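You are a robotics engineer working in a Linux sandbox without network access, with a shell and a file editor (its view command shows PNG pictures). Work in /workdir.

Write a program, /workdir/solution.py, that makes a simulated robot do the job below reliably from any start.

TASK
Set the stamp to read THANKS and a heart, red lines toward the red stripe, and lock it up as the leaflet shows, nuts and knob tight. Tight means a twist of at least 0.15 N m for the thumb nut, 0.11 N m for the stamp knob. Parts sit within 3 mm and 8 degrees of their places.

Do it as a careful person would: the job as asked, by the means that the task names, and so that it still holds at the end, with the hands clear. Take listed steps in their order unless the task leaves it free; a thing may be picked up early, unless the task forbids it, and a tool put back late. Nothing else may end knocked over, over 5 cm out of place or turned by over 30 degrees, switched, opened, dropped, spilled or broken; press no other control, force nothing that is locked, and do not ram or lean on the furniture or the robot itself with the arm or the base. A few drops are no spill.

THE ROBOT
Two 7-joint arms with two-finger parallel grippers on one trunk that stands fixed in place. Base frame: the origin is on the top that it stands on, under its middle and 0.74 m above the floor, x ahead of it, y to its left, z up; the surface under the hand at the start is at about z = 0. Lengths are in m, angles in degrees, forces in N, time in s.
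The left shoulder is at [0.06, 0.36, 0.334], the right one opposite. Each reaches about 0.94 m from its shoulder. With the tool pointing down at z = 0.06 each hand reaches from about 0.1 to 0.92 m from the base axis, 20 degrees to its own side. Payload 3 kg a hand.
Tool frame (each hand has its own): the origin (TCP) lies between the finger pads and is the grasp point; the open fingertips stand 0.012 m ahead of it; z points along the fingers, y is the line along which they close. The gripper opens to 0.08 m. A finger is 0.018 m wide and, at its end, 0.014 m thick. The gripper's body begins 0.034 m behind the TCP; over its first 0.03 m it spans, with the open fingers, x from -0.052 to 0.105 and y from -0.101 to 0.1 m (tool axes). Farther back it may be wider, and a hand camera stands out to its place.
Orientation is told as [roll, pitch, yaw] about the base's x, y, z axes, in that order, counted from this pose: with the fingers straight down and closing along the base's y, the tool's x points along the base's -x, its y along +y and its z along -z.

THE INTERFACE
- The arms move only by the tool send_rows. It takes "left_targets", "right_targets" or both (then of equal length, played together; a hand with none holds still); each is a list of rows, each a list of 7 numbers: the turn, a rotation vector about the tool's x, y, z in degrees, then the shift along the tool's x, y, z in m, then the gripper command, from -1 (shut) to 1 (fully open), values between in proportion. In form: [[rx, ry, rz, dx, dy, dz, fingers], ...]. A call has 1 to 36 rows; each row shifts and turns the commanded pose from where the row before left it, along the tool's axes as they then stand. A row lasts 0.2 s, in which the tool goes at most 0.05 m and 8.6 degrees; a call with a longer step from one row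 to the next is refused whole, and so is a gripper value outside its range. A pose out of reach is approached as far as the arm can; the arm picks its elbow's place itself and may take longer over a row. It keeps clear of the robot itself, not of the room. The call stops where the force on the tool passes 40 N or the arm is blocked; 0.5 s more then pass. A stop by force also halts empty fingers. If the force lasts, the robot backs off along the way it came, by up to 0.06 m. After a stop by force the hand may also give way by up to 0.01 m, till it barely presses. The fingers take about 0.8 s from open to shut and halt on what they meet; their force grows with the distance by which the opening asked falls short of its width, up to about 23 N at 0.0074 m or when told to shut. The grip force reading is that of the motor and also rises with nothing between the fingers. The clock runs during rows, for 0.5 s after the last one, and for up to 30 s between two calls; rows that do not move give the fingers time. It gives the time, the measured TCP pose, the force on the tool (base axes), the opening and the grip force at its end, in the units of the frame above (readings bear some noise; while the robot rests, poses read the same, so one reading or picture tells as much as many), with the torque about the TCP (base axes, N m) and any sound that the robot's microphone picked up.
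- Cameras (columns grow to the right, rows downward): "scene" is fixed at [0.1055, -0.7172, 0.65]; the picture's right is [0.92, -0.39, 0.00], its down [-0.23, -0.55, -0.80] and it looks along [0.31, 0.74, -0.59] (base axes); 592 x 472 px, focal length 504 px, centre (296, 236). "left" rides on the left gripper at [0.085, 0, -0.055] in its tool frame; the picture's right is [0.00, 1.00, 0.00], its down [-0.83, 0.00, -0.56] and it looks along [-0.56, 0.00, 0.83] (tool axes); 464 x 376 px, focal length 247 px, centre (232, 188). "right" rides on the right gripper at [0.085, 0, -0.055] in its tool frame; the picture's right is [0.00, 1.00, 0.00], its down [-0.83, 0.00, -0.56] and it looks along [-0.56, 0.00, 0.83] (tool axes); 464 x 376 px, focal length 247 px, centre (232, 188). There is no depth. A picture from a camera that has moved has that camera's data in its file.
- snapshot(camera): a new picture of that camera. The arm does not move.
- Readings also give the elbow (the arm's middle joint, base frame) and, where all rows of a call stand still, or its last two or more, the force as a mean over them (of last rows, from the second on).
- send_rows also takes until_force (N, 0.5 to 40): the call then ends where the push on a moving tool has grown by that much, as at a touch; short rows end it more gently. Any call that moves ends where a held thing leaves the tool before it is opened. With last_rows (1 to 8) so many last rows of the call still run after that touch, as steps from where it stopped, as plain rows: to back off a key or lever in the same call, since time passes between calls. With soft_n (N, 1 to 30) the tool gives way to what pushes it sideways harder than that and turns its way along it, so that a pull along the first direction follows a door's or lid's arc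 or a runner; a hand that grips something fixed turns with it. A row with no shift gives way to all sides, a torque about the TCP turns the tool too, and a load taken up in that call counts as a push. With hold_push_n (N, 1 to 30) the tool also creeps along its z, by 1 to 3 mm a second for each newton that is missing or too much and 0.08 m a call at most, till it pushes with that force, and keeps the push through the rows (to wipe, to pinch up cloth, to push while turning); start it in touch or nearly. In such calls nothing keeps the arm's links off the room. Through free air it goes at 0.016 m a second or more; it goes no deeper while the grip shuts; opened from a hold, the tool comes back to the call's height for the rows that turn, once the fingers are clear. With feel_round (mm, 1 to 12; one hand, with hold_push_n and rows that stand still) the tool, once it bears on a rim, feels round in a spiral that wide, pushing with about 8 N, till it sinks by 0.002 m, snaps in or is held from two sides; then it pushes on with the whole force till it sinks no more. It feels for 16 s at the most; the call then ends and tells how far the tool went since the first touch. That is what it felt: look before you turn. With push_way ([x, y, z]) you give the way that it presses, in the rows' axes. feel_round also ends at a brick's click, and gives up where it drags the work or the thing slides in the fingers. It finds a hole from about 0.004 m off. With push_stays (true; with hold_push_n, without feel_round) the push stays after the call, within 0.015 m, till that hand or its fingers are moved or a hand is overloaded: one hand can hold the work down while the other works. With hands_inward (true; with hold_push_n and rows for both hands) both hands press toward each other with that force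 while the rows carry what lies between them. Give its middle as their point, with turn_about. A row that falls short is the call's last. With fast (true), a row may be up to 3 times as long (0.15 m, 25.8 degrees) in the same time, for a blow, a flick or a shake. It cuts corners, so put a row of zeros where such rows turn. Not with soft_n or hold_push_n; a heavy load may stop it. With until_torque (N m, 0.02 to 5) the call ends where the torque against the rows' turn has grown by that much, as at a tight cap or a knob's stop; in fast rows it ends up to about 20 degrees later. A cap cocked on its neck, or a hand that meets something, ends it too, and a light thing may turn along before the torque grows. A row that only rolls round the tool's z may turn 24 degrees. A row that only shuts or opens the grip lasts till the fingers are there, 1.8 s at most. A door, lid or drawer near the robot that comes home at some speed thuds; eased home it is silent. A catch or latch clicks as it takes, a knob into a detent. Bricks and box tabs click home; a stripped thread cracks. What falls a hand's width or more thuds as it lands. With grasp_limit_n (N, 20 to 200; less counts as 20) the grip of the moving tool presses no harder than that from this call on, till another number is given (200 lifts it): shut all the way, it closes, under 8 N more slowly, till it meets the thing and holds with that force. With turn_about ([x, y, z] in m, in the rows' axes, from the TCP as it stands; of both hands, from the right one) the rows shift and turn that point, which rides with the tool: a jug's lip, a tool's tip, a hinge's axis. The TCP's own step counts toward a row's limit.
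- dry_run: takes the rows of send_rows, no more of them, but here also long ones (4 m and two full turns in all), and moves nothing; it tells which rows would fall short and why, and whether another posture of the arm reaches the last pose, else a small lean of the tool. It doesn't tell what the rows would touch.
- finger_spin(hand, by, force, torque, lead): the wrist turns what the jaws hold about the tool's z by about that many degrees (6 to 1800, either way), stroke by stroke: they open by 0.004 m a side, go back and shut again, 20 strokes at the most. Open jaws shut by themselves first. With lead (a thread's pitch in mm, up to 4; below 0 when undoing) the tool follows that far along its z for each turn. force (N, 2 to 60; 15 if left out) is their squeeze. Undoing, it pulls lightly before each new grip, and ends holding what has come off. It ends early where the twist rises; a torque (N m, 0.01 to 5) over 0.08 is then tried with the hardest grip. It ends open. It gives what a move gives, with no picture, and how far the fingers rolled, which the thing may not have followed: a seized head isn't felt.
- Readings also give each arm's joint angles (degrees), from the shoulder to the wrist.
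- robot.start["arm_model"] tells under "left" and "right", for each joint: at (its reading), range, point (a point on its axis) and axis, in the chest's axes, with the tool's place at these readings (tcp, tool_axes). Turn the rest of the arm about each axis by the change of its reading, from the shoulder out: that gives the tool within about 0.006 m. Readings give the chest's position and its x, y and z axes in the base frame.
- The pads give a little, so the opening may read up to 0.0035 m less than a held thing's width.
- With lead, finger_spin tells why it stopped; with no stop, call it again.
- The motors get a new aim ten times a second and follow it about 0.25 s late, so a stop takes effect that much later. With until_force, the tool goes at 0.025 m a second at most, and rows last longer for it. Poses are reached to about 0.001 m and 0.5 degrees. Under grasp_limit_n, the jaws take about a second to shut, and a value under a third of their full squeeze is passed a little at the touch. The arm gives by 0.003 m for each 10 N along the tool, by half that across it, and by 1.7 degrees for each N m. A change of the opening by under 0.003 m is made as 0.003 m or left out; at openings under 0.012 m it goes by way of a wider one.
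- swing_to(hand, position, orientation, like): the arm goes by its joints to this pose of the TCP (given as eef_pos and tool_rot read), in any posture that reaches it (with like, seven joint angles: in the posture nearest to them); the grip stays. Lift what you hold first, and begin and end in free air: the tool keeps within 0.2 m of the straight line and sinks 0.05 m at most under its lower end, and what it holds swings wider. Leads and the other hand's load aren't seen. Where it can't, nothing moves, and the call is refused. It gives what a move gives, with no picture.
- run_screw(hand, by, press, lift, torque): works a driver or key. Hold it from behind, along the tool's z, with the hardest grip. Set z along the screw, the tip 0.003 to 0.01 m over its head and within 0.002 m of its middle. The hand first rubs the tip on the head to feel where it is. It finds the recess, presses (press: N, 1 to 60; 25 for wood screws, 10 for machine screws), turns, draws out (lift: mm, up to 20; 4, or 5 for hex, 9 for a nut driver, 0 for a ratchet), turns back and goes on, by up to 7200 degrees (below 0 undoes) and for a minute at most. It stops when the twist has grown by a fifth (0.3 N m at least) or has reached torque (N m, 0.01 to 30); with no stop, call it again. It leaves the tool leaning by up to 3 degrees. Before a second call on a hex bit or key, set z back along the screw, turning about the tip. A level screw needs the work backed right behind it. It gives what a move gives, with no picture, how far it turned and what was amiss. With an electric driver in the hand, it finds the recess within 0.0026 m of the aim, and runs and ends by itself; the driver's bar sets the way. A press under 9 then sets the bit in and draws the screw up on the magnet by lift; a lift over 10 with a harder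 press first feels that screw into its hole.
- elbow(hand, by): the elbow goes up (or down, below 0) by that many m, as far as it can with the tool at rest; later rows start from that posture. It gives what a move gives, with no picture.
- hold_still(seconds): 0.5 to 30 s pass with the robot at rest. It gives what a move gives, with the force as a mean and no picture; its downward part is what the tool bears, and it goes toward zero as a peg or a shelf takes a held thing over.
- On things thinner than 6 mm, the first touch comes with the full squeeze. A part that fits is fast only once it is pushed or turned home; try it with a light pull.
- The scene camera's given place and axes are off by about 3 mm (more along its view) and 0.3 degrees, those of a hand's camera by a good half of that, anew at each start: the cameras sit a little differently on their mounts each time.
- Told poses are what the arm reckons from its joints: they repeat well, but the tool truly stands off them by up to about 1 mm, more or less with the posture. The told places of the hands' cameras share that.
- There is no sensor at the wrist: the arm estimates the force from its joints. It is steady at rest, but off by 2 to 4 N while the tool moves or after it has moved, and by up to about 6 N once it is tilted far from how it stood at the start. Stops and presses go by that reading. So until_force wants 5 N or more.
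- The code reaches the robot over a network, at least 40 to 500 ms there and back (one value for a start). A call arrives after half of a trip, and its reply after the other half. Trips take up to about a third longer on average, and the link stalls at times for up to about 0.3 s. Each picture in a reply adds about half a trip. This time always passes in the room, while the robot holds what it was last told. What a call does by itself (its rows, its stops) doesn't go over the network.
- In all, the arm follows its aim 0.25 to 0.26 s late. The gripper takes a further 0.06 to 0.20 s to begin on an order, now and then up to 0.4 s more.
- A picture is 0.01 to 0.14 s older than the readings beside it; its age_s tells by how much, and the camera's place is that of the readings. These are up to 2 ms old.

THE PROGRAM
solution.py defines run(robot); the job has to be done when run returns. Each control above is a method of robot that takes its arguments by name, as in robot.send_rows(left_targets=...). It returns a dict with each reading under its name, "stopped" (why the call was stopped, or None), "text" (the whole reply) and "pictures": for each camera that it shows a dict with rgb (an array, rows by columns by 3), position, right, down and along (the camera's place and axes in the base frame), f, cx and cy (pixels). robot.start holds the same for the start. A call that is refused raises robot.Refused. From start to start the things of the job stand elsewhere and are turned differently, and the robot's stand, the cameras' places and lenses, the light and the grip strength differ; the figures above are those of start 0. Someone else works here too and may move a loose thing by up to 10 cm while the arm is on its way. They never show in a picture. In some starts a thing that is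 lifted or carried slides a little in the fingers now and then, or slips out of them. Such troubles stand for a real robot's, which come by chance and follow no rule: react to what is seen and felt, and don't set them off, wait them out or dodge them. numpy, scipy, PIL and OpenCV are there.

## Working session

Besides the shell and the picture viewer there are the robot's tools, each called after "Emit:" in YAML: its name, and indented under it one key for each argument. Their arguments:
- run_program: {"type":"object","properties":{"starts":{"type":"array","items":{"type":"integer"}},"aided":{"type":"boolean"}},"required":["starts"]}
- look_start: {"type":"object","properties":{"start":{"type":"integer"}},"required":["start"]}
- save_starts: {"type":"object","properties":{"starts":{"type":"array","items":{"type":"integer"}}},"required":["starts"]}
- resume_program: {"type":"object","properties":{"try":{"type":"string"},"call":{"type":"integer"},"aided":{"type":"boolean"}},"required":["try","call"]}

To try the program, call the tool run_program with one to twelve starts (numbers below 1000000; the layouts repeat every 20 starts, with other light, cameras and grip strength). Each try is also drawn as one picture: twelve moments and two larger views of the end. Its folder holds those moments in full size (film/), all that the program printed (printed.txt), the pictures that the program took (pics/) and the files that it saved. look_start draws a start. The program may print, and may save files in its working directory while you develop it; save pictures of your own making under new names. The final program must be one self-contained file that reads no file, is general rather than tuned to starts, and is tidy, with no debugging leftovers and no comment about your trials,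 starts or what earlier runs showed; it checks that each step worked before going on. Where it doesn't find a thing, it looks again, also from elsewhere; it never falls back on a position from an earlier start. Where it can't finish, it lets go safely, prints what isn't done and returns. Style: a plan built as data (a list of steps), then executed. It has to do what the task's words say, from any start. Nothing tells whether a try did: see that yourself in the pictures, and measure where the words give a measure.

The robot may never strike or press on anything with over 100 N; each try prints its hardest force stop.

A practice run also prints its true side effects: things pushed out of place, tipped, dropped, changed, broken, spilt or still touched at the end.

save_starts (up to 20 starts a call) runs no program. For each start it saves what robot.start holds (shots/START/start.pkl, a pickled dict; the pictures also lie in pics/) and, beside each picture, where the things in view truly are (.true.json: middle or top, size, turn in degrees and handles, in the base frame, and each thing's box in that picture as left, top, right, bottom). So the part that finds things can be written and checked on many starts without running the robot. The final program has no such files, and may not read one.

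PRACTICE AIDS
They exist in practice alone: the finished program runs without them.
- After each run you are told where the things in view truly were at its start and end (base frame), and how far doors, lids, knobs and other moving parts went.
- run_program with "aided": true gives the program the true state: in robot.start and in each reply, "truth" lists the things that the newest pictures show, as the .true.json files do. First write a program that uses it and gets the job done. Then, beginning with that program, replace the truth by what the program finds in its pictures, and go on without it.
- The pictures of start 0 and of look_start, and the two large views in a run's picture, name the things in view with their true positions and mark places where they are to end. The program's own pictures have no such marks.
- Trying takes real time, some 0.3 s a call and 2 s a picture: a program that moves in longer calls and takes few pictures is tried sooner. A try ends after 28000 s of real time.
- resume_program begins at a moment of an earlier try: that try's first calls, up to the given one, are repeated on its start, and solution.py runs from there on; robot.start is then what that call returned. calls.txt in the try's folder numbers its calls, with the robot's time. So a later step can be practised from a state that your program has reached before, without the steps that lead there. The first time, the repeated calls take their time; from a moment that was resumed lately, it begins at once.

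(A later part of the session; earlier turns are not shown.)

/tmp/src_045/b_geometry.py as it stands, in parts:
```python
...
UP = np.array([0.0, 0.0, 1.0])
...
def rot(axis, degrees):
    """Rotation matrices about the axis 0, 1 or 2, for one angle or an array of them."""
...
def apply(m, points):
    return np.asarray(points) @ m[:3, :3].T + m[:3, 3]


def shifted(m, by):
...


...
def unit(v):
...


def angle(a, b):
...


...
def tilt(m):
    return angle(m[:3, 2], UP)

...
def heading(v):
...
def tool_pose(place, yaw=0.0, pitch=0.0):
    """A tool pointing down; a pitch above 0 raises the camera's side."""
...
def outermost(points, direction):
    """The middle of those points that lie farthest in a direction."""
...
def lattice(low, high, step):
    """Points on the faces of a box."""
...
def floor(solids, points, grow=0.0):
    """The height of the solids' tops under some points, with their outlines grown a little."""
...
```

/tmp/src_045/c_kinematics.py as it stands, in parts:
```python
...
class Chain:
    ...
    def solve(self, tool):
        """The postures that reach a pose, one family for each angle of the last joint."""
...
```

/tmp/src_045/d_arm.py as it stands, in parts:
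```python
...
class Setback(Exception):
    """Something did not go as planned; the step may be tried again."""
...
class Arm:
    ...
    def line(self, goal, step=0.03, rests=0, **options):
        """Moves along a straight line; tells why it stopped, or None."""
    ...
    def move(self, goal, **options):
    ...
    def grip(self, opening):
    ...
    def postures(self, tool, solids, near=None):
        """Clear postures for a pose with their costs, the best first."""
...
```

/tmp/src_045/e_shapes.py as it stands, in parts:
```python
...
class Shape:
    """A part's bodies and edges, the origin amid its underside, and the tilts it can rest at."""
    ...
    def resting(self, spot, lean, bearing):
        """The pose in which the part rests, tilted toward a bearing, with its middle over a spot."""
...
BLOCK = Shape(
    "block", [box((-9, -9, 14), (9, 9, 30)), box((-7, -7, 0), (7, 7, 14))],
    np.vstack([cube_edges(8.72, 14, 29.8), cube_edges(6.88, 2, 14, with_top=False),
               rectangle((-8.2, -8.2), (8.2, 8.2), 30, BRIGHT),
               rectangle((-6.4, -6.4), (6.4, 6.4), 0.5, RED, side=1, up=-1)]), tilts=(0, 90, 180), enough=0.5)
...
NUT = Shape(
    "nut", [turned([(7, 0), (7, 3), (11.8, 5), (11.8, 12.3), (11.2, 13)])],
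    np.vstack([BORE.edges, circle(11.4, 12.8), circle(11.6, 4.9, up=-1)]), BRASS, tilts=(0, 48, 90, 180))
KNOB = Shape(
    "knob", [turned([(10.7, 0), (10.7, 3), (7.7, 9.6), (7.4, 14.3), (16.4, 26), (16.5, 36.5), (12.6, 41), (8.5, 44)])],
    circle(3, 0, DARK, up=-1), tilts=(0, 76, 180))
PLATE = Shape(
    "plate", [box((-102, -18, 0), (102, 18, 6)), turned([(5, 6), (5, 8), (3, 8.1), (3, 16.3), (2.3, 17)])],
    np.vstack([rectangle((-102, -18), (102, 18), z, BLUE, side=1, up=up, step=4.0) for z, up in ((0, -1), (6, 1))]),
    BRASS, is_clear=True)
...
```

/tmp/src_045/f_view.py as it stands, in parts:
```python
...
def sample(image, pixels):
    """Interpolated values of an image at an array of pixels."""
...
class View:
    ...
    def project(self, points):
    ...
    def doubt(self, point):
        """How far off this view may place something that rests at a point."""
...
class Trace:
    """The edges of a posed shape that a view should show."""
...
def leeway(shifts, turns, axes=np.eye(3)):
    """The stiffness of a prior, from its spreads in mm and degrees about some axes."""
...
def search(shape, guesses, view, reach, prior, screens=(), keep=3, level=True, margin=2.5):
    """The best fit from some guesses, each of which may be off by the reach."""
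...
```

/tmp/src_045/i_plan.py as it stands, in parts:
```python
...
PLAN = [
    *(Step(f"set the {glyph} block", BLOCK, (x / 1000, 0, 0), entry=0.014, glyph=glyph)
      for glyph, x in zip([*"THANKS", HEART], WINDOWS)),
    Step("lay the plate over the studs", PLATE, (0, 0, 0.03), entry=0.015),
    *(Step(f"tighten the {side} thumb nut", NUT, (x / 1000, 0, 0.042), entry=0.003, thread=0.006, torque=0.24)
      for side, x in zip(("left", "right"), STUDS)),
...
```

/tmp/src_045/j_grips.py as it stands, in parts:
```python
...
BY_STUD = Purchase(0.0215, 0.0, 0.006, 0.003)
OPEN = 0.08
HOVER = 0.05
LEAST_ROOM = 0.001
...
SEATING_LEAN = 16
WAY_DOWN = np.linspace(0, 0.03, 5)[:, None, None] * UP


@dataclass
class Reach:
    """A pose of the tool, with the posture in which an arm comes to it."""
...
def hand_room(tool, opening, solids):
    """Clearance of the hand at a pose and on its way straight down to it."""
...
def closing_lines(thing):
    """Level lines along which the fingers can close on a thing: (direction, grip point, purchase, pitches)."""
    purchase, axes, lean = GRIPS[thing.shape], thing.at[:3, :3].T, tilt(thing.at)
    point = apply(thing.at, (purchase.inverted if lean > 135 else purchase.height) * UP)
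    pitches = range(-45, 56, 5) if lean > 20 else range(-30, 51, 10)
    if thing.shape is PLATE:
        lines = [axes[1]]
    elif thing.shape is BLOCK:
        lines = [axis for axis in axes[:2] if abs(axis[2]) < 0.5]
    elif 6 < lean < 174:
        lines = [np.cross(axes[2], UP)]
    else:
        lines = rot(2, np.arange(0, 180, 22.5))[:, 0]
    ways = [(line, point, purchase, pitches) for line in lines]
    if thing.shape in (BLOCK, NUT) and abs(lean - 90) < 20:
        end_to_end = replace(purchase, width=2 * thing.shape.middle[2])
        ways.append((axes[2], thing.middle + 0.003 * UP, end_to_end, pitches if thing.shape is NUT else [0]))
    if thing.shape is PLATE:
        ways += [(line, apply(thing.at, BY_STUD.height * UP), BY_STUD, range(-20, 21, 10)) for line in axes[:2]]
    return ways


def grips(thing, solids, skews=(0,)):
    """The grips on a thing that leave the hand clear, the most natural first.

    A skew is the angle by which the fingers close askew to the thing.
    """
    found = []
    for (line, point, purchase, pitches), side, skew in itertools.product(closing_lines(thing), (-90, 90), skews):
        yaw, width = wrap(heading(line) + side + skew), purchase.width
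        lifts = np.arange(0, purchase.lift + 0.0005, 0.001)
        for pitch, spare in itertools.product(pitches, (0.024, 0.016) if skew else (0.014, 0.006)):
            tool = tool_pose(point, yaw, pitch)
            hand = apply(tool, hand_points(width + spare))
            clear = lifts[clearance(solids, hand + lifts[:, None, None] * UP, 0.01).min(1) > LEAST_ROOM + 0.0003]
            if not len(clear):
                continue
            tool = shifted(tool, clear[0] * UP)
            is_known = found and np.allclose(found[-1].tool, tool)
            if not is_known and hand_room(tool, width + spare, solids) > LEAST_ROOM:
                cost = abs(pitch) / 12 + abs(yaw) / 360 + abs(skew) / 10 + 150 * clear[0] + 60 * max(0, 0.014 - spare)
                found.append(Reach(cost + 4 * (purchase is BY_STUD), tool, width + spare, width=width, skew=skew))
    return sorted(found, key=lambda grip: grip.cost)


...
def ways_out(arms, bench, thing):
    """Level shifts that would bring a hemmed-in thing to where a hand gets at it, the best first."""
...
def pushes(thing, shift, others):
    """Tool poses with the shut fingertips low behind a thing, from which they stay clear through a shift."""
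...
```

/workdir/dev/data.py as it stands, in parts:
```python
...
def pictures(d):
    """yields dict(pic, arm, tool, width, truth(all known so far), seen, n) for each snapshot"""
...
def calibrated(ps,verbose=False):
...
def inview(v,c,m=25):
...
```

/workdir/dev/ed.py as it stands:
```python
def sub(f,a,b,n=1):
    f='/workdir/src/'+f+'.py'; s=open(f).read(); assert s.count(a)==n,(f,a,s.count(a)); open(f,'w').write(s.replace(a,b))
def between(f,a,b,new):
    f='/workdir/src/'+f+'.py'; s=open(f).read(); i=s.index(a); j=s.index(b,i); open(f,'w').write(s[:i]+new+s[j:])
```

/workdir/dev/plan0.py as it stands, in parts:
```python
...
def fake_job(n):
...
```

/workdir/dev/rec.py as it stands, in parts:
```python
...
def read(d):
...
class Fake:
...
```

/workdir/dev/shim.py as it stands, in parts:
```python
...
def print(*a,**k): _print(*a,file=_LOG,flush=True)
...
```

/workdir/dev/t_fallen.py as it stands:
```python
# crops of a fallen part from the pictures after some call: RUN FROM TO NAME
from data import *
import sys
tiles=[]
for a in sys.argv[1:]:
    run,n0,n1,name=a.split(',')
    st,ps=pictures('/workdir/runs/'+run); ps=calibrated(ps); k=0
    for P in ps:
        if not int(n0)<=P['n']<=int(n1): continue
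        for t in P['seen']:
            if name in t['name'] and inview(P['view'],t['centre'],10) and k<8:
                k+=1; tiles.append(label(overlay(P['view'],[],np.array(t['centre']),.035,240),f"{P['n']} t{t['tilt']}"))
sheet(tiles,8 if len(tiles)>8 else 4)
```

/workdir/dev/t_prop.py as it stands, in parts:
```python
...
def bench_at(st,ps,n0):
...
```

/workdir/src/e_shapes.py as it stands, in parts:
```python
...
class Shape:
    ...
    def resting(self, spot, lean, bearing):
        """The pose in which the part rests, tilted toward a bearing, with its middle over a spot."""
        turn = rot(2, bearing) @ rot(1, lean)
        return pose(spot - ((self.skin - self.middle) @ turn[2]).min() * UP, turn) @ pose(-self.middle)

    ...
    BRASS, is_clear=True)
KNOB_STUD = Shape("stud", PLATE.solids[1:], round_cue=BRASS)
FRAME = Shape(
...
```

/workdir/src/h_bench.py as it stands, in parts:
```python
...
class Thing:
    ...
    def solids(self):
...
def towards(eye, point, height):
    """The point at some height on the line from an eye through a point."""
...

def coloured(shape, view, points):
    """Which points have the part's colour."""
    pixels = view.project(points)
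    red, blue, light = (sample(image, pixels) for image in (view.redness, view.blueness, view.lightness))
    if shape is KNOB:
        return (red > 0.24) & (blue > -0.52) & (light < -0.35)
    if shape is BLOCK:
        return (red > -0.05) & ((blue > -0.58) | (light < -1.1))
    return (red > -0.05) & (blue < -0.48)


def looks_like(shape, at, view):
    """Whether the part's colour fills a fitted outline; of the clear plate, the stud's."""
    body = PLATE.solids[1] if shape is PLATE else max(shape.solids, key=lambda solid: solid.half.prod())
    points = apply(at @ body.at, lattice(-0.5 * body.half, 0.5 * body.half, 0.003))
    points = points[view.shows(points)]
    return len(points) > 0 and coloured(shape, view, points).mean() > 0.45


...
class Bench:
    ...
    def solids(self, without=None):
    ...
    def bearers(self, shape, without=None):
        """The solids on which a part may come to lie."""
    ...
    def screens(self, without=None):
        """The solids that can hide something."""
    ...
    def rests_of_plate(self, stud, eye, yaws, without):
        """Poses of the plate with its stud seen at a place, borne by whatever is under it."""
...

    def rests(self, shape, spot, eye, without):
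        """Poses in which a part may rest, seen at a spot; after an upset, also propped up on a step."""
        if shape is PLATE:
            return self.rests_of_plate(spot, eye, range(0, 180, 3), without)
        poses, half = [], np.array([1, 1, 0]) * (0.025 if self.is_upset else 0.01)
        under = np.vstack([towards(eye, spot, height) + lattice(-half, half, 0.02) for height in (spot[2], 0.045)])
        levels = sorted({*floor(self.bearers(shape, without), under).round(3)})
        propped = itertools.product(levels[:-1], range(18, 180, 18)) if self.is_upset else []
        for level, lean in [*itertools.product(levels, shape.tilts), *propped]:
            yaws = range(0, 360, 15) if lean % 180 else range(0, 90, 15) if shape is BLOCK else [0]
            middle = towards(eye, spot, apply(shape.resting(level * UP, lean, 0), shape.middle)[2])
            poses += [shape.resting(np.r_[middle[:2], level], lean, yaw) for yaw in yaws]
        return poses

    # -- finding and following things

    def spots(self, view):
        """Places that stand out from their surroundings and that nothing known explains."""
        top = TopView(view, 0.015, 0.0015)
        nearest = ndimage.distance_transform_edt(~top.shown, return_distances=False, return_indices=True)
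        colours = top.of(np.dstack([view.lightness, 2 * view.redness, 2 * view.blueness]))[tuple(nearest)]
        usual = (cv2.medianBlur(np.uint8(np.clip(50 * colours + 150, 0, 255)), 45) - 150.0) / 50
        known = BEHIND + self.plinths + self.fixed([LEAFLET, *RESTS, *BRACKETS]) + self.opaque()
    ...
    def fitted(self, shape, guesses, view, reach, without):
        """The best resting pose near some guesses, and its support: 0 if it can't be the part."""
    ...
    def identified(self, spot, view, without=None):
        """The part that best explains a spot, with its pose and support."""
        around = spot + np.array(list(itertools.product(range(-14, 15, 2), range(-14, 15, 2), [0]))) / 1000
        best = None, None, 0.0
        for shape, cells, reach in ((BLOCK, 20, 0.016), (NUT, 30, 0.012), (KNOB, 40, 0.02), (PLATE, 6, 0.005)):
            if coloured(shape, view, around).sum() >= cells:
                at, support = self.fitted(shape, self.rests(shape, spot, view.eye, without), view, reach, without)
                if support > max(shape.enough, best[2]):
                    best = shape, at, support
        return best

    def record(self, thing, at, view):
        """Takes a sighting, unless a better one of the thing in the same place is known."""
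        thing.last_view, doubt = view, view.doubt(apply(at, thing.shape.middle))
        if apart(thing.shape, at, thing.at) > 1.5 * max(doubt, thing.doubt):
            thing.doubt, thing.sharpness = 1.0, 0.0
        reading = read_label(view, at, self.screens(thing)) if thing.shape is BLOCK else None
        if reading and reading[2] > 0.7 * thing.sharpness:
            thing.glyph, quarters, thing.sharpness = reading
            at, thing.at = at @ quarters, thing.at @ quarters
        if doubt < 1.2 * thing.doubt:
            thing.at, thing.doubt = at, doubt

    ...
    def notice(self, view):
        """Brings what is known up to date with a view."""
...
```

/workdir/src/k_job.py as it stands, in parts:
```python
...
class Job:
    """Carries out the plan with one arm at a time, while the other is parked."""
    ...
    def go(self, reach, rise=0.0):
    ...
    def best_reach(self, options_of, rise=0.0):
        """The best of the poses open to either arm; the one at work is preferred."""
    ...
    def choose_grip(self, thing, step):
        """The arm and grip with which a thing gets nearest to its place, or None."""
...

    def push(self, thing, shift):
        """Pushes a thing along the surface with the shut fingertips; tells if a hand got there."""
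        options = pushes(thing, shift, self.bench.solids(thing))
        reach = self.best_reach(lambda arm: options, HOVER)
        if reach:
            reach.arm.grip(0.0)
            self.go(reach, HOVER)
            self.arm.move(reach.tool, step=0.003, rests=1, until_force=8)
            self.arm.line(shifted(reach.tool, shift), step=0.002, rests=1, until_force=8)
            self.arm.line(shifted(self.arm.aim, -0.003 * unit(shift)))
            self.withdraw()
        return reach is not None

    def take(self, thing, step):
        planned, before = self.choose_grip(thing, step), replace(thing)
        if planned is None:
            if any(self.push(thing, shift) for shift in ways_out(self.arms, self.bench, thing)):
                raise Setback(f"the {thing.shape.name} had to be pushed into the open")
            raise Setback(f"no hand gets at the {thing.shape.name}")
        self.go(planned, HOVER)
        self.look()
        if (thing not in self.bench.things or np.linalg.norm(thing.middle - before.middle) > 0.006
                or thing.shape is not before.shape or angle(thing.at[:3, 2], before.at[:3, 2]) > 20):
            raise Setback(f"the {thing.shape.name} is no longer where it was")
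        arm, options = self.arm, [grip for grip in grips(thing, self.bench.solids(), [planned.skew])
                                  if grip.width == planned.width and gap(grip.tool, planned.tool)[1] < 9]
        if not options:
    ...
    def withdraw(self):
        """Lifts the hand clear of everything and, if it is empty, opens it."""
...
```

```bash
cd /workdir; pkill -f t_false.py; cat /tmp/f1.txt /tmp/f2.txt | tail -5; python3 - <<'EOF'
import sys;sys.path.insert(0,'dev')
from ed import *
between('h_bench',"    def rests(self, shape, spot, eye, without):","    # -- finding and following",'''    def rests(self, shape, spot, eye, without, is_odd):
        """Poses in which a part may rest, seen at a spot; the odd ones are those after a fall, propped on a step."""
        if shape is PLATE and not is_odd:
            return self.rests_of_plate(spot, eye, range(0, 180, 3), without)
        poses, half = [], np.array([1, 1, 0]) * (0.025 if is_odd else 0.01)
        under = np.vstack([towards(eye, spot, height) + lattice(-half, half, 0.02) for height in (spot[2], 0.045)])
        levels = sorted({*floor(self.bearers(shape, without), under).round(3)})
        stances = list(itertools.product(levels, shape.tilts))
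        if is_odd:
            stances = list(itertools.product(levels[:-1], range(18, 180, 18)))
        if shape is PLATE:
            stances = [(levels[0], lean) for lean in (ON_ITS_STUD, *([30, 50, 70] if stances else []))]
        for level, lean in stances:
            yaws = range(0, 360, 3 if shape is PLATE else 15) if lean % 180 else range(0, 90, 15 if shape is BLOCK else 90)
            middle = towards(eye, spot, apply(shape.resting(level * UP, lean, 0), shape.middle)[2])
            poses += [shape.resting(np.r_[middle[:2], level], lean, yaw) for yaw in yaws]
        return poses

''')
between('h_bench',"        best = None, None, 0.0\n        for shape, cells","    def record(",'''        best = None, None, 0.0
        for is_odd in (False, True) if self.is_upset and view.doubt(spot) < 0.0045 else (False,):
            bar = max(0.6, best[2] + 0.06) if is_odd else 0.0
            for shape, cells, reach in ((BLOCK, 20, 0.016), (NUT, 30, 0.012), (KNOB, 40, 0.02), (PLATE, 6, 0.005)):
                if bar < 0.85 and coloured(shape, view, around).sum() >= cells:
                    guesses = self.rests(shape, spot, view.eye, without, is_odd)
                    at, support = self.fitted(shape, guesses, view, reach, without) if guesses else (None, 0.0)
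                    if support > max(shape.enough, best[2], bar):
                        best = shape, at, support
        return best

''')
sub('e_shapes',"turn = rot(2, bearing) @ rot(1, lean)","turn = rot(2, bearing + 90) @ rot(0, lean)")
sub('e_shapes',"KNOB_STUD = Shape(","ON_ITS_STUD = 147\nKNOB_STUD = Shape(")
sub('h_bench',"        if shape is PLATE:\n            guesses = self.rests_of_plate(thing.middle","        if shape is PLATE and abs(thing.at[2, 1]) < 0.35:\n            guesses = self.rests_of_plate(thing.middle")
EOF
for s in 71 73 75 76 77 79 88; do grep -B1 FALLEN runs/045_start$s/log.txt | grep -o "^  #[0-9]*" | tr '\n' ' '; echo $s; done; cd dev;  python3 t_fallen.py $(for s in 75 76 73; do n=$(grep -B1 FALLEN ../runs/045_start$s/log.txt | grep -o -m1 "^  #[0-9]*" | tr -d ' #'); echo "045_start$s,$n,$((n+40)),plate"; done)
```

```text
045_start74 170 block [-47.  37.  15.] off6 t54 s0.68 sh1.00 doubt2.8
045_start78 160 block [-4. 23. 16.] off22 t36 s0.81 sh1.00 doubt3.9
045_start78 350 block [-25.   7.  47.] off33 t36 s0.54 sh0.52 doubt4.6
045_start78 553 block [61. 14. 34.] off30 t17 s0.52 sh1.00 doubt2.8
  #258   #301 71
  #221   #417 73
  #225 75
  #262 76
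  #282 77
  #257 79
  #314 88
```

View /workdir/v.png

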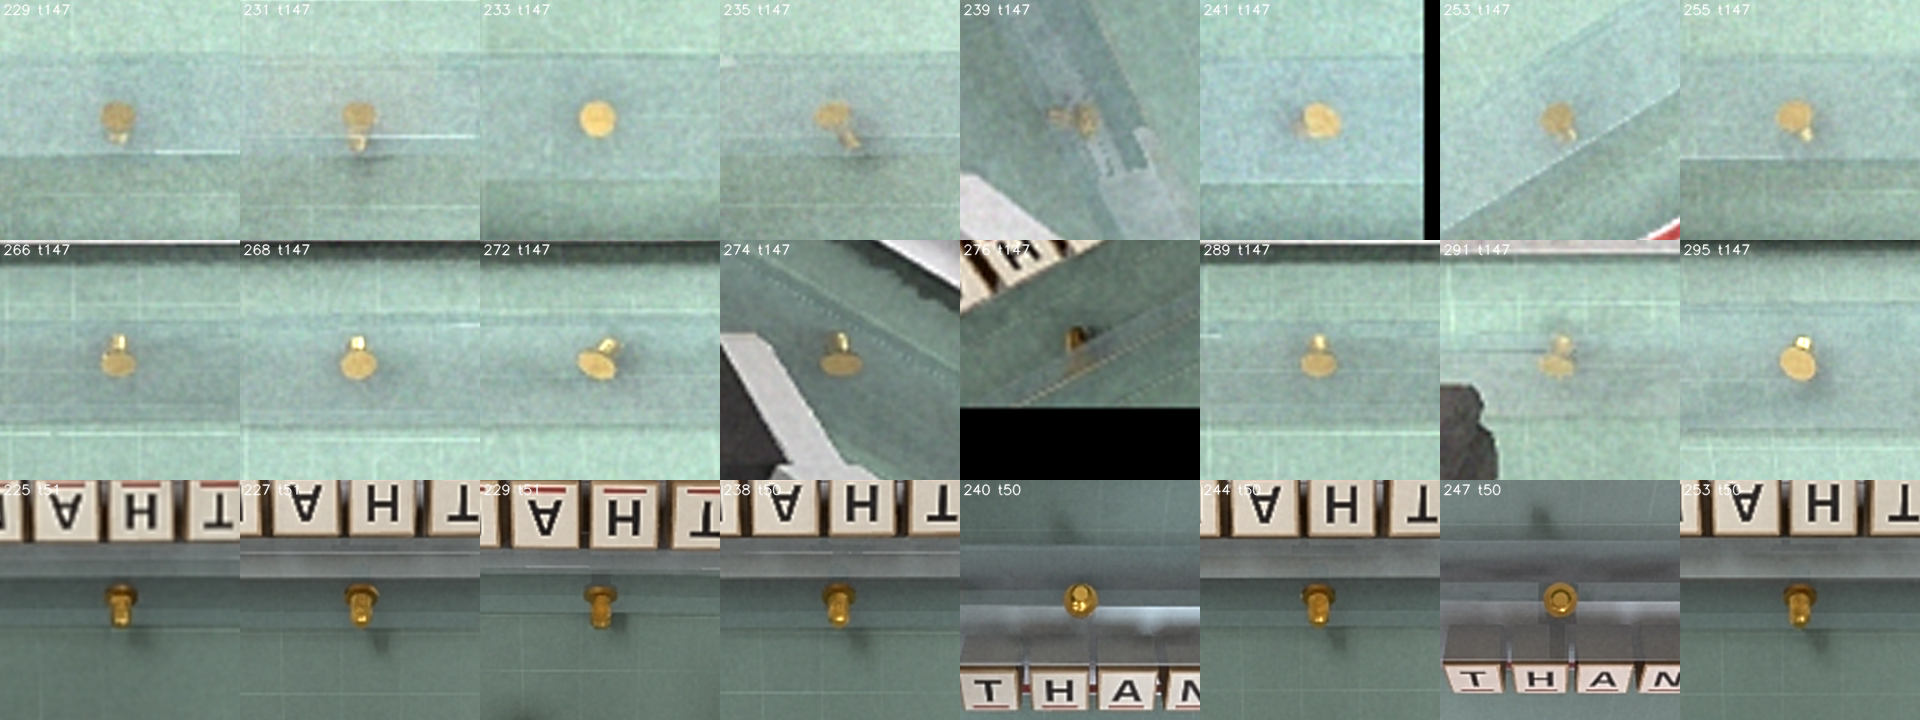

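```bash
cd /workdir/dev; cat > t_pflip.py <<'EOF'
from t_prop import *
CASES={71:301,73:221,75:225,76:262,77:282,79:257,88:314}
def true_plate(t,b):
    best=None
    for side in (-90,90):
        at=PLATE.resting(np.r_[t['centre'][:2],.006],t['tilt'],t['yaw']+side)
        away=(at[:3,2]*(1,1,0))@((apply(at,PLATE.middle)-b.frame[:3,3])*(1,1,0))
        if best is None or away>best[0]: best=away,at
    return best[1]
if __name__=='__main__':
  for s in map(int,sys.argv[1:]):
    st,ps=pictures(f'/workdir/runs/045_start{s}'); ps=calibrated(ps); b,fixed=bench_at(st,ps,CASES[s]); k=0
    for P in ps:
        if P['n']<CASES[s] or P['width']<.07: continue
        for t in P['seen']:
            v=P['view']
            if 'plate' in t['name'] and inview(v,t['centre'],10) and k<5 and v.doubt(np.array(t['centre']))<.0045:
                k+=1; b.things=list(fixed); at=true_plate(t,b); S=b.screens()
                at,sup=search(PLATE,[at],v,.008,leeway((5,5,.5),(.3,.3,8)),S)
                body=PLATE.solids[1]; pts=apply(at@body.at,lattice(-.5*body.half,.5*body.half,.003)); px=v.project(pts)
                col=[np.percentile(sample(im,px),[25,50,75]).round(2).tolist() for im in (v.redness,v.blueness)]
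                sp=[x for x in b.spots(v) if np.linalg.norm((x-t['centre'])[:2])<.015]
                print(s,P['n'],f"d{np.linalg.norm(v.eye-t['centre']):.2f} s{sup:.2f} sh{Trace(v,PLATE,at,S).share:.2f} e{((apply(at,PLATE.middle)-t['centre'])*1000).round()}",*col,'spots',len(sp))
EOF
OMP_NUM_THREADS=1 python3 t_pflip.py 71 73 75 76 77 79 88
```

```text
71 305 d0.25 s0.49 sh0.98 e[0. 0. 0.] [0.05, 0.08, 0.1] [-0.33, -0.3, -0.25] spots 1
71 307 d0.25 s0.60 sh0.98 e[4. 0. 0.] [-0.09, -0.03, 0.06] [-0.26, -0.12, -0.06] spots 1
71 309 d0.32 s0.55 sh0.99 e[-10.  -2.   0.] [-0.09, 0.0, 0.19] [-0.5, -0.21, -0.15] spots 1
71 313 d0.32 s0.62 sh0.73 e[ 3. -1.  0.] [-0.08, 0.01, 0.1] [-0.36, -0.19, -0.09] spots 1
71 328 d0.25 s0.49 sh0.98 e[0. 0. 0.] [0.06, 0.08, 0.09] [-0.34, -0.32, -0.27] spots 1
73 225 d0.24 s0.80 sh0.98 e[1. 1. 0.] [0.1, 0.18, 0.24] [-0.72, -0.59, -0.44] spots 1
73 227 d0.17 s0.78 sh0.98 e[1. 1. 0.] [0.16, 0.21, 0.25] [-0.83, -0.68, -0.55] spots 1
73 229 d0.15 s0.78 sh0.97 e[1. 1. 0.] [0.12, 0.23, 0.29] [-0.98, -0.7, -0.43] spots 1
73 238 d0.17 s0.78 sh0.98 e[ 1. -1.  0.] [0.18, 0.21, 0.26] [-0.92, -0.7, -0.53] spots 1
73 240 d0.15 s0.81 sh1.00 e[-0. -0.  0.] [0.22, 0.26, 0.27] [-0.91, -0.85, -0.73] spots 1
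75 229 d0.25 s0.54 sh0.98 e[-3. -1.  0.] [-0.09, -0.01, 0.08] [-0.29, -0.18, -0.09] spots 1
75 231 d0.27 s0.40 sh1.00 e[ 2. -1.  0.] [0.01, 0.05, 0.08] [-0.28, -0.21, -0.15] spots 1
75 233 d0.27 s0.54 sh0.99 e[-0.  0.  0.] [0.03, 0.09, 0.12] [-0.42, -0.35, -0.23] spots 1
75 235 d0.32 s0.37 sh0.74 e[ 1. -0.  0.] [-0.04, 0.01, 0.07] [-0.25, -0.14, -0.11] spots 1
75 253 d0.25 s0.52 sh0.98 e[-4. -0.  0.] [-0.15, -0.11, -0.0] [-0.18, -0.06, -0.03] spots 1
76 266 d0.25 s0.45 sh0.98 e[ 1. -0.  0.] [0.05, 0.08, 0.1] [-0.34, -0.31, -0.26] spots 1
76 268 d0.25 s0.56 sh0.98 e[ 3. -0.  0.] [-0.04, 0.04, 0.1] [-0.34, -0.21, -0.1] spots 1
76 272 d0.30 s0.57 sh0.80 e[ 3. -1.  0.] [-0.08, 0.01, 0.1] [-0.38, -0.23, -0.09] spots 1
76 289 d0.25 s0.46 sh0.98 e[ 0. -0.  0.] [0.05, 0.1, 0.11] [-0.34, -0.32, -0.27] spots 1
76 291 d0.28 s0.42 sh0.89 e[-3. -1.  0.] [-0.0, 0.02, 0.04] [-0.24, -0.2, -0.16] spots 1
77 286 d0.25 s0.48 sh0.98 e[-2. -1.  0.] [-0.04, 0.04, 0.11] [-0.32, -0.23, -0.15] spots 1
77 288 d0.27 s0.37 sh1.00 e[2. 1. 0.] [0.0, 0.04, 0.08] [-0.29, -0.21, -0.16] spots 1
77 290 d0.26 s0.55 sh0.99 e[-1.  0.  0.] [0.0, 0.09, 0.12] [-0.45, -0.36, -0.21] spots 1
77 292 d0.32 s0.24 sh0.73 e[3. 2. 0.] [-0.06, 0.0, 0.05] [-0.23, -0.13, -0.1] spots 1
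77 309 d0.25 s0.41 sh0.98 e[-2. -0.  0.] [-0.05, 0.03, 0.09] [-0.31, -0.22, -0.11] spots 1
79 261 d0.25 s0.47 sh0.98 e[0. 0. 0.] [0.05, 0.09, 0.1] [-0.33, -0.31, -0.25] spots 1
79 263 d0.26 s0.59 sh0.98 e[ 2. -0.  0.] [-0.03, 0.05, 0.11] [-0.37, -0.25, -0.14] spots 1
79 265 d0.33 s0.49 sh0.90 e[-10.  -1.   0.] [-0.1, -0.04, 0.16] [-0.5, -0.2, -0.16] spots 1
79 267 d0.30 s0.58 sh0.84 e[2. 1. 0.] [-0.07, 0.02, 0.1] [-0.34, -0.21, -0.09] spots 1
79 284 d0.25 s0.46 sh0.98 e[0. 1. 0.] [0.07, 0.1, 0.11] [-0.37, -0.34, -0.3] spots 1
88 318 d0.25 s0.52 sh0.98 e[-4. -1.  0.] [-0.1, -0.04, 0.06] [-0.24, -0.11, -0.06] spots 1
88 320 d0.27 s0.35 sh1.00 e[ 2. -1.  0.] [0.01, 0.03, 0.06] [-0.24, -0.2, -0.16] spots 1
88 322 d0.27 s0.54 sh0.99 e[-1. -0.  0.] [0.01, 0.1, 0.13] [-0.42, -0.34, -0.2] spots 1
88 324 d0.31 s0.32 sh0.76 e[6. 1. 0.] [-0.01, 0.02, 0.03] [-0.2, -0.18, -0.13] spots 1
88 326 d0.30 s0.72 sh0.82 e[-3. -2.  0.] [-0.11, -0.06, 0.05] [-0.24, -0.1, -0.05] spots 1
```

```bash
cd /workdir/dev; sed -i 's/if best is None or away>best\[0\]/if t["tilt"]>90: away=-away\n        if best is None or away>best[0]/' t_pflip.py; OMP_NUM_THREADS=1 python3 t_pflip.py 71 75 76 77 79 88 | cut -c1-100
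```

```text
71 305 d0.25 s0.86 sh0.99 e[-1.  1.  0.] [-0.0, 0.03, 0.07] [-0.29, -0.22, -0.17] spots 1
71 307 d0.25 s0.84 sh0.98 e[-1.  1.  0.] [0.02, 0.06, 0.11] [-0.38, -0.32, -0.25] spots 1
71 309 d0.32 s0.84 sh0.99 e[-1.  0.  0.] [0.03, 0.08, 0.15] [-0.43, -0.24, -0.17] spots 1
71 313 d0.32 s0.84 sh0.73 e[-0. -1.  0.] [0.03, 0.05, 0.1] [-0.36, -0.25, -0.19] spots 1
71 328 d0.25 s0.86 sh0.99 e[-1.  1.  0.] [-0.0, 0.03, 0.08] [-0.3, -0.23, -0.18] spots 1
75 229 d0.25 s0.79 sh0.98 e[ 1. -0.  0.] [-0.02, 0.02, 0.08] [-0.28, -0.21, -0.16] spots 1
75 231 d0.27 s0.73 sh0.99 e[ 1. -0.  0.] [-0.01, 0.02, 0.06] [-0.23, -0.17, -0.13] spots 1
75 233 d0.27 s0.87 sh0.99 e[ 0. -1.  0.] [0.08, 0.11, 0.12] [-0.42, -0.38, -0.33] spots 1
75 235 d0.32 s0.68 sh0.75 e[ 1. -0.  0.] [-0.02, -0.01, 0.02] [-0.16, -0.13, -0.12] spots 1
75 253 d0.25 s0.80 sh0.98 e[ 1. -1.  0.] [-0.01, 0.04, 0.07] [-0.26, -0.21, -0.14] spots 1
76 266 d0.25 s0.81 sh0.99 e[-1. -1.  0.] [0.01, 0.04, 0.07] [-0.3, -0.26, -0.21] spots 1
76 268 d0.25 s0.80 sh0.98 e[-0. -1.  0.] [0.02, 0.07, 0.11] [-0.36, -0.32, -0.24] spots 1
76 272 d0.30 s0.81 sh0.81 e[ 0. -1.  0.] [0.01, 0.05, 0.1] [-0.39, -0.32, -0.23] spots 1
76 289 d0.25 s0.82 sh0.99 e[-1. -0.  0.] [0.01, 0.04, 0.09] [-0.3, -0.25, -0.2] spots 1
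76 291 d0.28 s0.79 sh0.89 e[ 0. -0.  0.] [-0.02, 0.02, 0.04] [-0.21, -0.18, -0.15] spots 1
77 286 d0.25 s0.75 sh0.98 e[-0.  1.  0.] [-0.0, 0.06, 0.08] [-0.29, -0.24, -0.16] spots 1
77 288 d0.27 s0.72 sh0.99 e[1. 1. 0.] [-0.01, 0.01, 0.04] [-0.22, -0.17, -0.13] spots 1
77 290 d0.26 s0.85 sh0.98 e[-1.  1.  0.] [0.09, 0.12, 0.12] [-0.45, -0.43, -0.38] spots 1
77 292 d0.32 s0.49 sh0.74 e[ 2. -1.  0.] [-0.02, 0.01, 0.06] [-0.23, -0.16, -0.12] spots 1
77 309 d0.25 s0.77 sh0.98 e[0. 0. 0.] [-0.01, 0.03, 0.08] [-0.28, -0.2, -0.13] spots 1
79 261 d0.25 s0.84 sh0.99 e[-1.  1.  0.] [-0.0, 0.03, 0.07] [-0.28, -0.22, -0.19] spots 1
79 263 d0.26 s0.85 sh0.98 e[-1.  0.  0.] [0.01, 0.07, 0.1] [-0.41, -0.34, -0.26] spots 1
79 265 d0.33 s0.81 sh0.93 e[-2.  0.  0.] [0.02, 0.06, 0.11] [-0.4, -0.26, -0.19] spots 1
79 267 d0.30 s0.84 sh0.85 e[-1.  1.  0.] [0.01, 0.05, 0.08] [-0.34, -0.3, -0.22] spots 1
79 284 d0.25 s0.83 sh0.99 e[-1.  1.  0.] [0.0, 0.04, 0.08] [-0.33, -0.26, -0.21] spots 1
88 318 d0.25 s0.77 sh0.98 e[-1. -0.  0.] [0.03, 0.06, 0.09] [-0.31, -0.26, -0.2] spots 1
88 320 d0.27 s0.67 sh0.99 e[-0. -1.  0.] [-0.02, 0.02, 0.04] [-0.22, -0.19, -0.14] spots 1
88 322 d0.27 s0.87 sh0.98 e[-0. -0.  0.] [0.1, 0.12, 0.14] [-0.44, -0.39, -0.36] spots 1
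88 324 d0.31 s0.49 sh0.78 e[ 1. -2.  0.] [-0.01, 0.03, 0.05] [-0.22, -0.2, -0.13] spots 1
88 326 d0.30 s0.85 sh0.81 e[ 1. -2.  0.] [0.06, 0.1, 0.13] [-0.39, -0.32, -0.25] spots 1
```

```bash
cd /workdir; python3 - <<'EOF'
import sys;sys.path.insert(0,'dev')
from ed import *
sub('h_bench','''def coloured(shape, view, points):
    """Which points have the part's colour."""''','''def coloured(shape, view, points, is_upturned):
    """Which points have the part's colour; that of an upturned plate's stud is veiled."""''')
sub('h_bench',"    return (red > -0.05) & (blue < -0.48)\n","    return (red > -0.05) & (blue < (-0.15 if shape is PLATE and is_upturned else -0.48))\n")
sub('h_bench',"coloured(shape, view, points).mean()","coloured(shape, view, points, tilt(at) > 90).mean()")
sub('h_bench',"coloured(shape, view, around).sum()","coloured(shape, view, around, is_odd).sum()")
sub('h_bench',"if shape is PLATE and abs(thing.at[2, 1]) < 0.35:","if shape is PLATE and tilt(thing.at) < 25:")
between('j_grips',"    if thing.shape is PLATE:\n        lines = [axes[1]]","def grips(",'''    if thing.shape is PLATE:
        lines = [axes[1]] if lean < 25 else []
    elif thing.shape is BLOCK:
        lines = [axis for axis in axes[:2] if abs(axis[2]) < 0.5]
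    elif 6 < lean < 174:
        lines = [np.cross(axes[2], UP)]
    else:
        lines = rot(2, np.arange(0, 180, 22.5))[:, 0]
    ways = [(line, point, purchase, pitches) for line in lines]
    if thing.shape in (BLOCK, NUT) and abs(lean - 90) < 20:
        end_to_end = replace(purchase, width=2 * thing.shape.middle[2])
        ways.append((axes[2], thing.middle + 0.003 * UP, end_to_end, pitches if thing.shape is NUT else [0]))
    if thing.shape is PLATE and lean < 90:
        stud, pitches = apply(thing.at, BY_STUD.height * UP), pitches if lean > 20 else range(-20, 21, 10)
        ways += [(line, stud, BY_STUD, pitches) for line in axes[:2] if abs(line[2]) < 0.4]
    return ways


''')
s=open('src/j_grips.py').read()
s+='''

def roll_overs(thing, others):
    """Tool poses with the open fingertips by an upturned plate's raised edge, and the shifts that tip it back."""
    outward, skin = unit(thing.at[:3, 2] * (1, 1, 0)), apply(thing.at, PLATE.skin)
    start = np.r_[outermost(skin, outward)[:2], skin[:, 2].min() + 0.002] + 0.003 * outward
    path, options = [up * UP - inward * outward for inward, up in ROLL_OVER], []
    for pitch in range(10, 51, 5):
        tool = tool_pose((0, 0, 0), heading(outward), pitch)
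        foremost, lowest = apply(tool, [(0.009, 0, 0.012), (-0.009, 0, 0.012)])
        tool = shifted(tool, start - np.r_[foremost[:2], lowest[2]])
        if all(hand_room(shifted(tool, shift), OPEN, others) > LEAST_ROOM for shift in path):
            options.append(Reach(abs(pitch - 40) / 5, tool))
    return options, path
'''
open('src/j_grips.py','w').write(s)
sub('j_grips',"WAY_DOWN = np.linspace(0, 0.03, 5)[:, None, None] * UP\n","""WAY_DOWN = np.linspace(0, 0.03, 5)[:, None, None] * UP
# The arc, inward and up, on which fingertips carry an upturned plate's raised edge over its low one.
ROLL_OVER = [(0.008, 0.0), (0.018, 0.01), (0.03, 0.015), (0.044, 0.016)]
""")
between('k_job',"    def push(self, thing, shift):","        self.go(planned, HOVER)",'''    def push(self, options, path):
        """Pushes with the fingertips, from one of some poses by some shifts; tells if a hand got there."""
        reach = self.best_reach(lambda arm: options, HOVER)
        if reach:
            reach.arm.grip(reach.opening)
            self.go(reach, HOVER)
            self.arm.move(reach.tool, step=0.003, rests=1, until_force=8)
            for shift in path:
                if self.arm.line(shifted(reach.tool, shift), step=0.002, rests=1, until_force=8):
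                    break
            self.arm.line(shifted(self.arm.aim, -0.003 * unit(path[0])))
            self.withdraw()
        return reach is not None

    def take(self, thing, step):
        planned, before, others = self.choose_grip(thing, step), replace(thing), self.bench.solids(thing)
        if thing.shape is PLATE and tilt(thing.at) > 90 and self.push(*roll_overs(thing, others)):
            raise Setback("the plate had to be rolled over")
        if planned is None:
            if any(self.push(pushes(thing, way, others), [way]) for way in ways_out(self.arms, self.bench, thing)):
                raise Setback(f"the {thing.shape.name} had to be pushed into the open")
            raise Setback(f"no hand gets at the {thing.shape.name}")
''')
EOF
grep -n "def hand_points" -B14 -A16 src/c_kinematics.py src/d_arm.py | cut -d- -f3- | head -50
cat > dev/t_pflip2.py <<'EOF'
from t_pflip import *
from plan0 import fake_job
for s in map(int,sys.argv[1:]):
    st,ps=pictures(f'/workdir/runs/045_start{s}'); ps=calibrated(ps); b,fixed=bench_at(st,ps,CASES[s]); k=0; b.things=list(fixed); b.is_upset=True
    for P in ps:
        if P['n']<CASES[s] or P['width']<.07: continue
        for t in P['seen']:
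            v=P['view']
            if 'plate' in t['name'] and inview(v,t['centre'],10) and k<4 and v.doubt(np.array(t['centre']))<.0045:
                k+=1; t0=time.process_time(); b.notice(v)
                print(s,P['n'],t['tilt'],[f"{x.shape.name} e{((x.middle-t['centre'])*1000).round()} t{tilt(x.at):.0f} s{Trace(v,x.shape,x.at,b.screens(x)).support():.2f}" for x in b.things if x.is_loose and (x.shape is PLATE or np.linalg.norm(x.middle-t['centre'])<.03)],f'{time.process_time()-t0:.0f}s')
    job,_=fake_job(100); job.bench=b
    for th in b.things:
        if th.shape is PLATE:
            if tilt(th.at)>90:
                o,path=roll_overs(th,b.solids(th)); r=job.best_reach(lambda a:o,HOVER); print('  roll',len(o),r and (r.arm.name,round(angle(r.tool[:3,2],-UP))))
            else:
                r=job.choose_grip(th,PLAN[7]); print('  grip',r and (r.arm.name,round(angle(r.tool[:3,2],-UP)),r.width))
EOF
cd dev; (OMP_NUM_THREADS=1 python3 t_pflip2.py 71 73 75 >/tmp/f1.txt 2>&1 & OMP_NUM_THREADS=1 python3 t_pflip2.py 76 77 79 88 > /tmp/f2.txt 2>&1; wait); cat /tmp/f1.txt /tmp/f2.txt
```

```text
# Balls that cover the links: (link, x, y, z, radius); link 0 is the foot, 5 the hand.
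BALLS = np.array(
    [(0, 0, 0, z, r) for z, r in ((-0.29, 0.095), (-0.2, 0.07), (-0.1, 0.07), (0, 0.085))]
    + [(1, 0, 0, 0.11, 0.06), (1, 0, 0, 0.21, 0.06), (1, 0.0825, 0, 0.316, 0.085)]
    + [(2, -0.0825, 0, z, 0.06) for z in (0.1, 0.19)]
    + [(3, 0, 0, -0.09, 0.06), (3, 0, 0, 0, 0.075)]
    + [(4, -0.088, 0, z, r) for z, r in ((-0.035, 0.064), (0.01, 0.058), (0.065, 0.052))]
    + [(5, 0, y, -0.072, 0.036) for y in (-0.075, -0.0375, 0, 0.0375, 0.075)]
    + [(5, 0.087, 0, -0.06, 0.024)])
LINK_OF, RADII, WRIST_BALL = BALLS[:, 0].astype(int), BALLS[:, 4], 10
MAST = box((-60, -60, 0), (60, 60, 1000))
PLINTH = turned([(98, 0), (98, 155)])


src/c_kinematics.py:33:def hand_points(opening):
    finger = FINGER + (0, opening / 2, 0)
    return np.vstack([finger, finger * (1, -1, 1), HAND_BODY])


class Chain:
    """Forward and inverse kinematics of one arm, in the joint angles that it reads."""

    def __init__(self, model, chest):
        self.shoulder = np.array(model["point"][0]) + chest
        self.plinth = PLINTH.moved(pose(self.shoulder * (1, 1, 0)))
        self.low, self.high = np.array(model["range"]).T
        self.high[3], self.low[4], self.high[4] = MOST_FOLDED, -MOST_ROLLED, MOST_ROLLED
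        side = np.sign(model["axis"][0][2])
        self.signs = np.array([side, 1, side, 1, side, 1, side])

    def frames(self, joints):
71 305 147 ['plate e[-1.  1.  0.] t147 s0.86'] 7s
71 307 147 ['plate e[-1.  1.  0.] t147 s0.84'] 20s
71 309 147 ['plate e[-1.  1.  0.] t147 s0.84'] 6s
71 313 147 ['plate e[-1.  1.  0.] t147 s0.82'] 14s
  roll 5 None
73 225 51 ['plate e[-0. -0.  8.] t51 s0.76'] 11s
73 227 51 ['plate e[0. 1. 0.] t50 s0.78'] 18s
73 229 51 ['plate e[ 0. -0.  0.] t50 s0.77'] 8s
73 238 50 ['plate e[ 1. -1.  0.] t50 s0.78'] 18s
  grip ('right', 15, 0.006)
75 229 147 ['plate e[ 1. -0.  0.] t147 s0.79'] 8s
75 231 147 ['plate e[ 1. -0.  0.] t147 s0.73'] 18s
75 233 147 ['plate e[ 0. -1.  0.] t147 s0.87'] 2s
75 235 147 [] 9s
76 266 147 ['plate e[-1. -1.  0.] t147 s0.81'] 10s
76 268 147 ['plate e[-0. -1.  0.] t147 s0.80'] 32s
76 272 147 ['plate e[-0. -1.  0.] t147 s0.80'] 9s
76 289 147 ['plate e[-1. -0.  0.] t147 s0.82'] 11s
  roll 1 None
77 286 147 ['plate e[0. 1. 0.] t147 s0.76'] 7s
77 288 147 ['plate e[0. 1. 0.] t147 s0.71'] 20s
77 290 147 ['plate e[-1.  1.  0.] t147 s0.84'] 3s
77 292 147 ['plate e[-1.  1.  0.] t147 s0.29'] 10s
  roll 3 ('left', 20)
79 261 147 ['plate e[-1.  1.  0.] t147 s0.84'] 14s
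79 263 147 ['plate e[-1.  0.  0.] t147 s0.85'] 19s
79 265 147 ['plate e[-1.  0.  0.] t147 s0.81'] 2s
79 267 147 ['plate e[-1.  0.  0.] t147 s0.83'] 15s
  roll 2 None
88 318 147 ['plate e[-1. -0.  0.] t147 s0.77'] 4s
88 320 147 ['plate e[-0. -1.  0.] t147 s0.67'] 10s
88 322 147 ['plate e[ 0. -0.  0.] t147 s0.86'] 0s
88 324 147 [] 16s
```

```bash
cd /workdir; python3 - <<'EOF'
import sys;sys.path.insert(0,'dev')
from ed import *
sub('j_grips',"""    for pitch in range(10, 51, 5):
        tool = tool_pose((0, 0, 0), heading(outward), pitch)
        foremost, lowest = apply(tool, [(0.009, 0, 0.012), (-0.009, 0, 0.012)])
""","""    for side, pitch in itertools.product((1, -1), range(10, 51, 5)):
        tool = tool_pose((0, 0, 0), heading(side * outward), side * pitch)
        foremost, lowest = apply(tool, [(side * x, 0, 0.012) for x in (0.009, -0.009)])
""")
EOF
sed -i 's/k<4 and/k<1 and/' dev/t_pflip2.py
cd dev; (OMP_NUM_THREADS=1 python3 t_pflip2.py 71 75 88 >/tmp/f1.txt 2>&1 & OMP_NUM_THREADS=1 python3 t_pflip2.py 76 77 79 > /tmp/f2.txt 2>&1; wait); cat /tmp/f1.txt /tmp/f2.txt; cd ..; grep -n "FINGER =" -A8 src/c_kinematics.py
```

```text
71 305 147 ['plate e[-1.  1.  0.] t147 s0.86'] 6s
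  roll 10 None
75 229 147 ['plate e[ 1. -0.  0.] t147 s0.79'] 7s
  roll 6 None
88 318 147 ['plate e[-1. -0.  0.] t147 s0.77'] 4s
  roll 8 ('left', 15)
76 266 147 ['plate e[-1. -1.  0.] t147 s0.81'] 10s
  roll 4 None
77 286 147 ['plate e[0. 1. 0.] t147 s0.76'] 7s
  roll 7 ('left', 15)
79 261 147 ['plate e[-1.  1.  0.] t147 s0.84'] 14s
  roll 4 None
15:FINGER = np.vstack([
16-    lattice((-0.009, 0.0, -0.008), (0.009, 0.014, FINGER_TIP), 0.005),
17-    lattice((-0.01, 0.004, -0.022), (0.01, 0.02, -0.012), 0.01),
18-    lattice((-0.011, 0.008, -0.034), (0.011, 0.027, -0.026), 0.01)])
19-# Balls that cover the links: (link, x, y, z, radius); link 0 is the foot, 5 the hand.
20-BALLS = np.array(
21-    [(0, 0, 0, z, r) for z, r in ((-0.29, 0.095), (-0.2, 0.07), (-0.1, 0.07), (0, 0.085))]
22-    + [(1, 0, 0, 0.11, 0.06), (1, 0, 0, 0.21, 0.06), (1, 0.0825, 0, 0.316, 0.085)]
23-    + [(2, -0.0825, 0, z, 0.06) for z in (0.1, 0.19)]
```

```bash
cd /workdir/dev; cat > t_roll.py <<'EOF'
from t_pflip import *
for s in map(int,sys.argv[1:]):
    st,ps=pictures(f'/workdir/runs/045_start{s}'); b,fixed=bench_at(st,ps,CASES[s]); job=Job(Fake(st)); job.bench=b
    t=[t for P in ps if P['n']>CASES[s] for t in P['seen'] if 'plate' in t['name']][0]
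    th=Thing(PLATE,true_plate(t,b)); b.things=fixed+[th]
    o,path=roll_overs(th,b.solids(th)); print(s,b.frame[:2,3],th.middle)
    for r in o:
        print('  lean',round(angle(r.tool[:3,2],-UP)),'cam up' if r.tool[2,0]>0 else 'cam down','room',round(1000*hand_room(r.tool,OPEN,b.solids()),1),[(len(a.chain.solve(r.tool)),len(a.postures(r.tool,b.solids())[0]),len(a.postures(shifted(r.tool,HOVER*UP),b.solids())[0])) for a in job.arms])
EOF
OMP_NUM_THREADS=1 python3 t_roll.py 71 75 76 79; sed -n 1,14p ../src/c_kinematics.py
```

```text
71 [ 0.353 -0.04 ] [ 0.411  -0.046   0.0144]
  lean 10 cam up room -0.1 [(88, 52, 54), (96, 76, 82)]
  lean 15 cam up room -0.6 [(100, 50, 57), (152, 118, 99)]
  lean 20 cam up room -0.9 [(113, 41, 50), (190, 152, 113)]
  lean 25 cam up room -1.1 [(120, 22, 37), (193, 45, 111)]
  lean 30 cam up room -1.2 [(127, 11, 23), (150, 17, 30)]
  lean 10 cam down room -0.1 [(88, 52, 54), (96, 76, 82)]
  lean 15 cam down room -0.6 [(100, 50, 57), (161, 127, 99)]
  lean 20 cam down room -0.9 [(103, 31, 47), (164, 136, 119)]
  lean 25 cam down room -1.1 [(106, 8, 28), (163, 25, 99)]
  lean 30 cam down room -1.2 [(105, 1, 6), (123, 10, 6)]
75 [ 0.353 -0.04 ] [ 0.292  -0.016   0.0144]
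  lean 10 cam up room 1.2 [(73, 57, 63), (74, 58, 66)]
  lean 15 cam up room -2.3 [(72, 56, 61), (71, 59, 66)]
  lean 20 cam up room -0.7 [(71, 57, 62), (74, 58, 66)]
  lean 10 cam down room 1.2 [(73, 57, 63), (74, 58, 66)]
  lean 15 cam down room -2.3 [(72, 56, 61), (71, 59, 66)]
  lean 20 cam down room -0.7 [(71, 57, 62), (74, 58, 66)]
76 [0.403 0.01 ] [0.457  0.034  0.0144]
  lean 10 cam up room -2.2 [(89, 69, 69), (84, 56, 52)]
  lean 25 cam up room -2.9 [(194, 70, 87), (127, 39, 50)]
  lean 10 cam down room -2.2 [(89, 69, 69), (84, 56, 52)]
  lean 25 cam down room -2.9 [(173, 51, 85), (118, 30, 48)]
79 [0.353 0.06 ] [0.413  0.024  0.0144]
  lean 10 cam up room -1.0 [(95, 71, 72), (89, 59, 60)]
  lean 15 cam up room -1.0 [(130, 94, 84), (110, 64, 67)]
  lean 10 cam down room -1.0 [(95, 71, 72), (89, 59, 60)]
  lean 15 cam down room -1.0 [(134, 98, 84), (110, 64, 67)]

# ---------------------------------------------------------------- the arms' build

UPPER_ARM = np.array([0.0825, 0.0, 0.316])
FOREARM = np.array([-0.0825, 0.0, 0.384])
WRIST_TO_TCP = np.array([-0.088, 0.0, 0.207])
MOST_FOLDED, MOST_ROLLED = 165.0, 114.0
WRIST_FROM_SHOULDER = 0.274
FINGER_TIP = 0.012
HAND_BODY = np.vstack([
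    lattice((-0.025, -0.101, -0.045), (0.025, 0.101, -0.034), 0.013),
    lattice((-0.052, -0.101, -0.11), (0.034, 0.101, -0.045), 0.022),
    lattice((0.03, -0.008, -0.075), (0.07, 0.008, -0.055), 0.02),
    lattice((0.068, -0.016, -0.08), (0.102, 0.016, -0.05), 0.016)])
```

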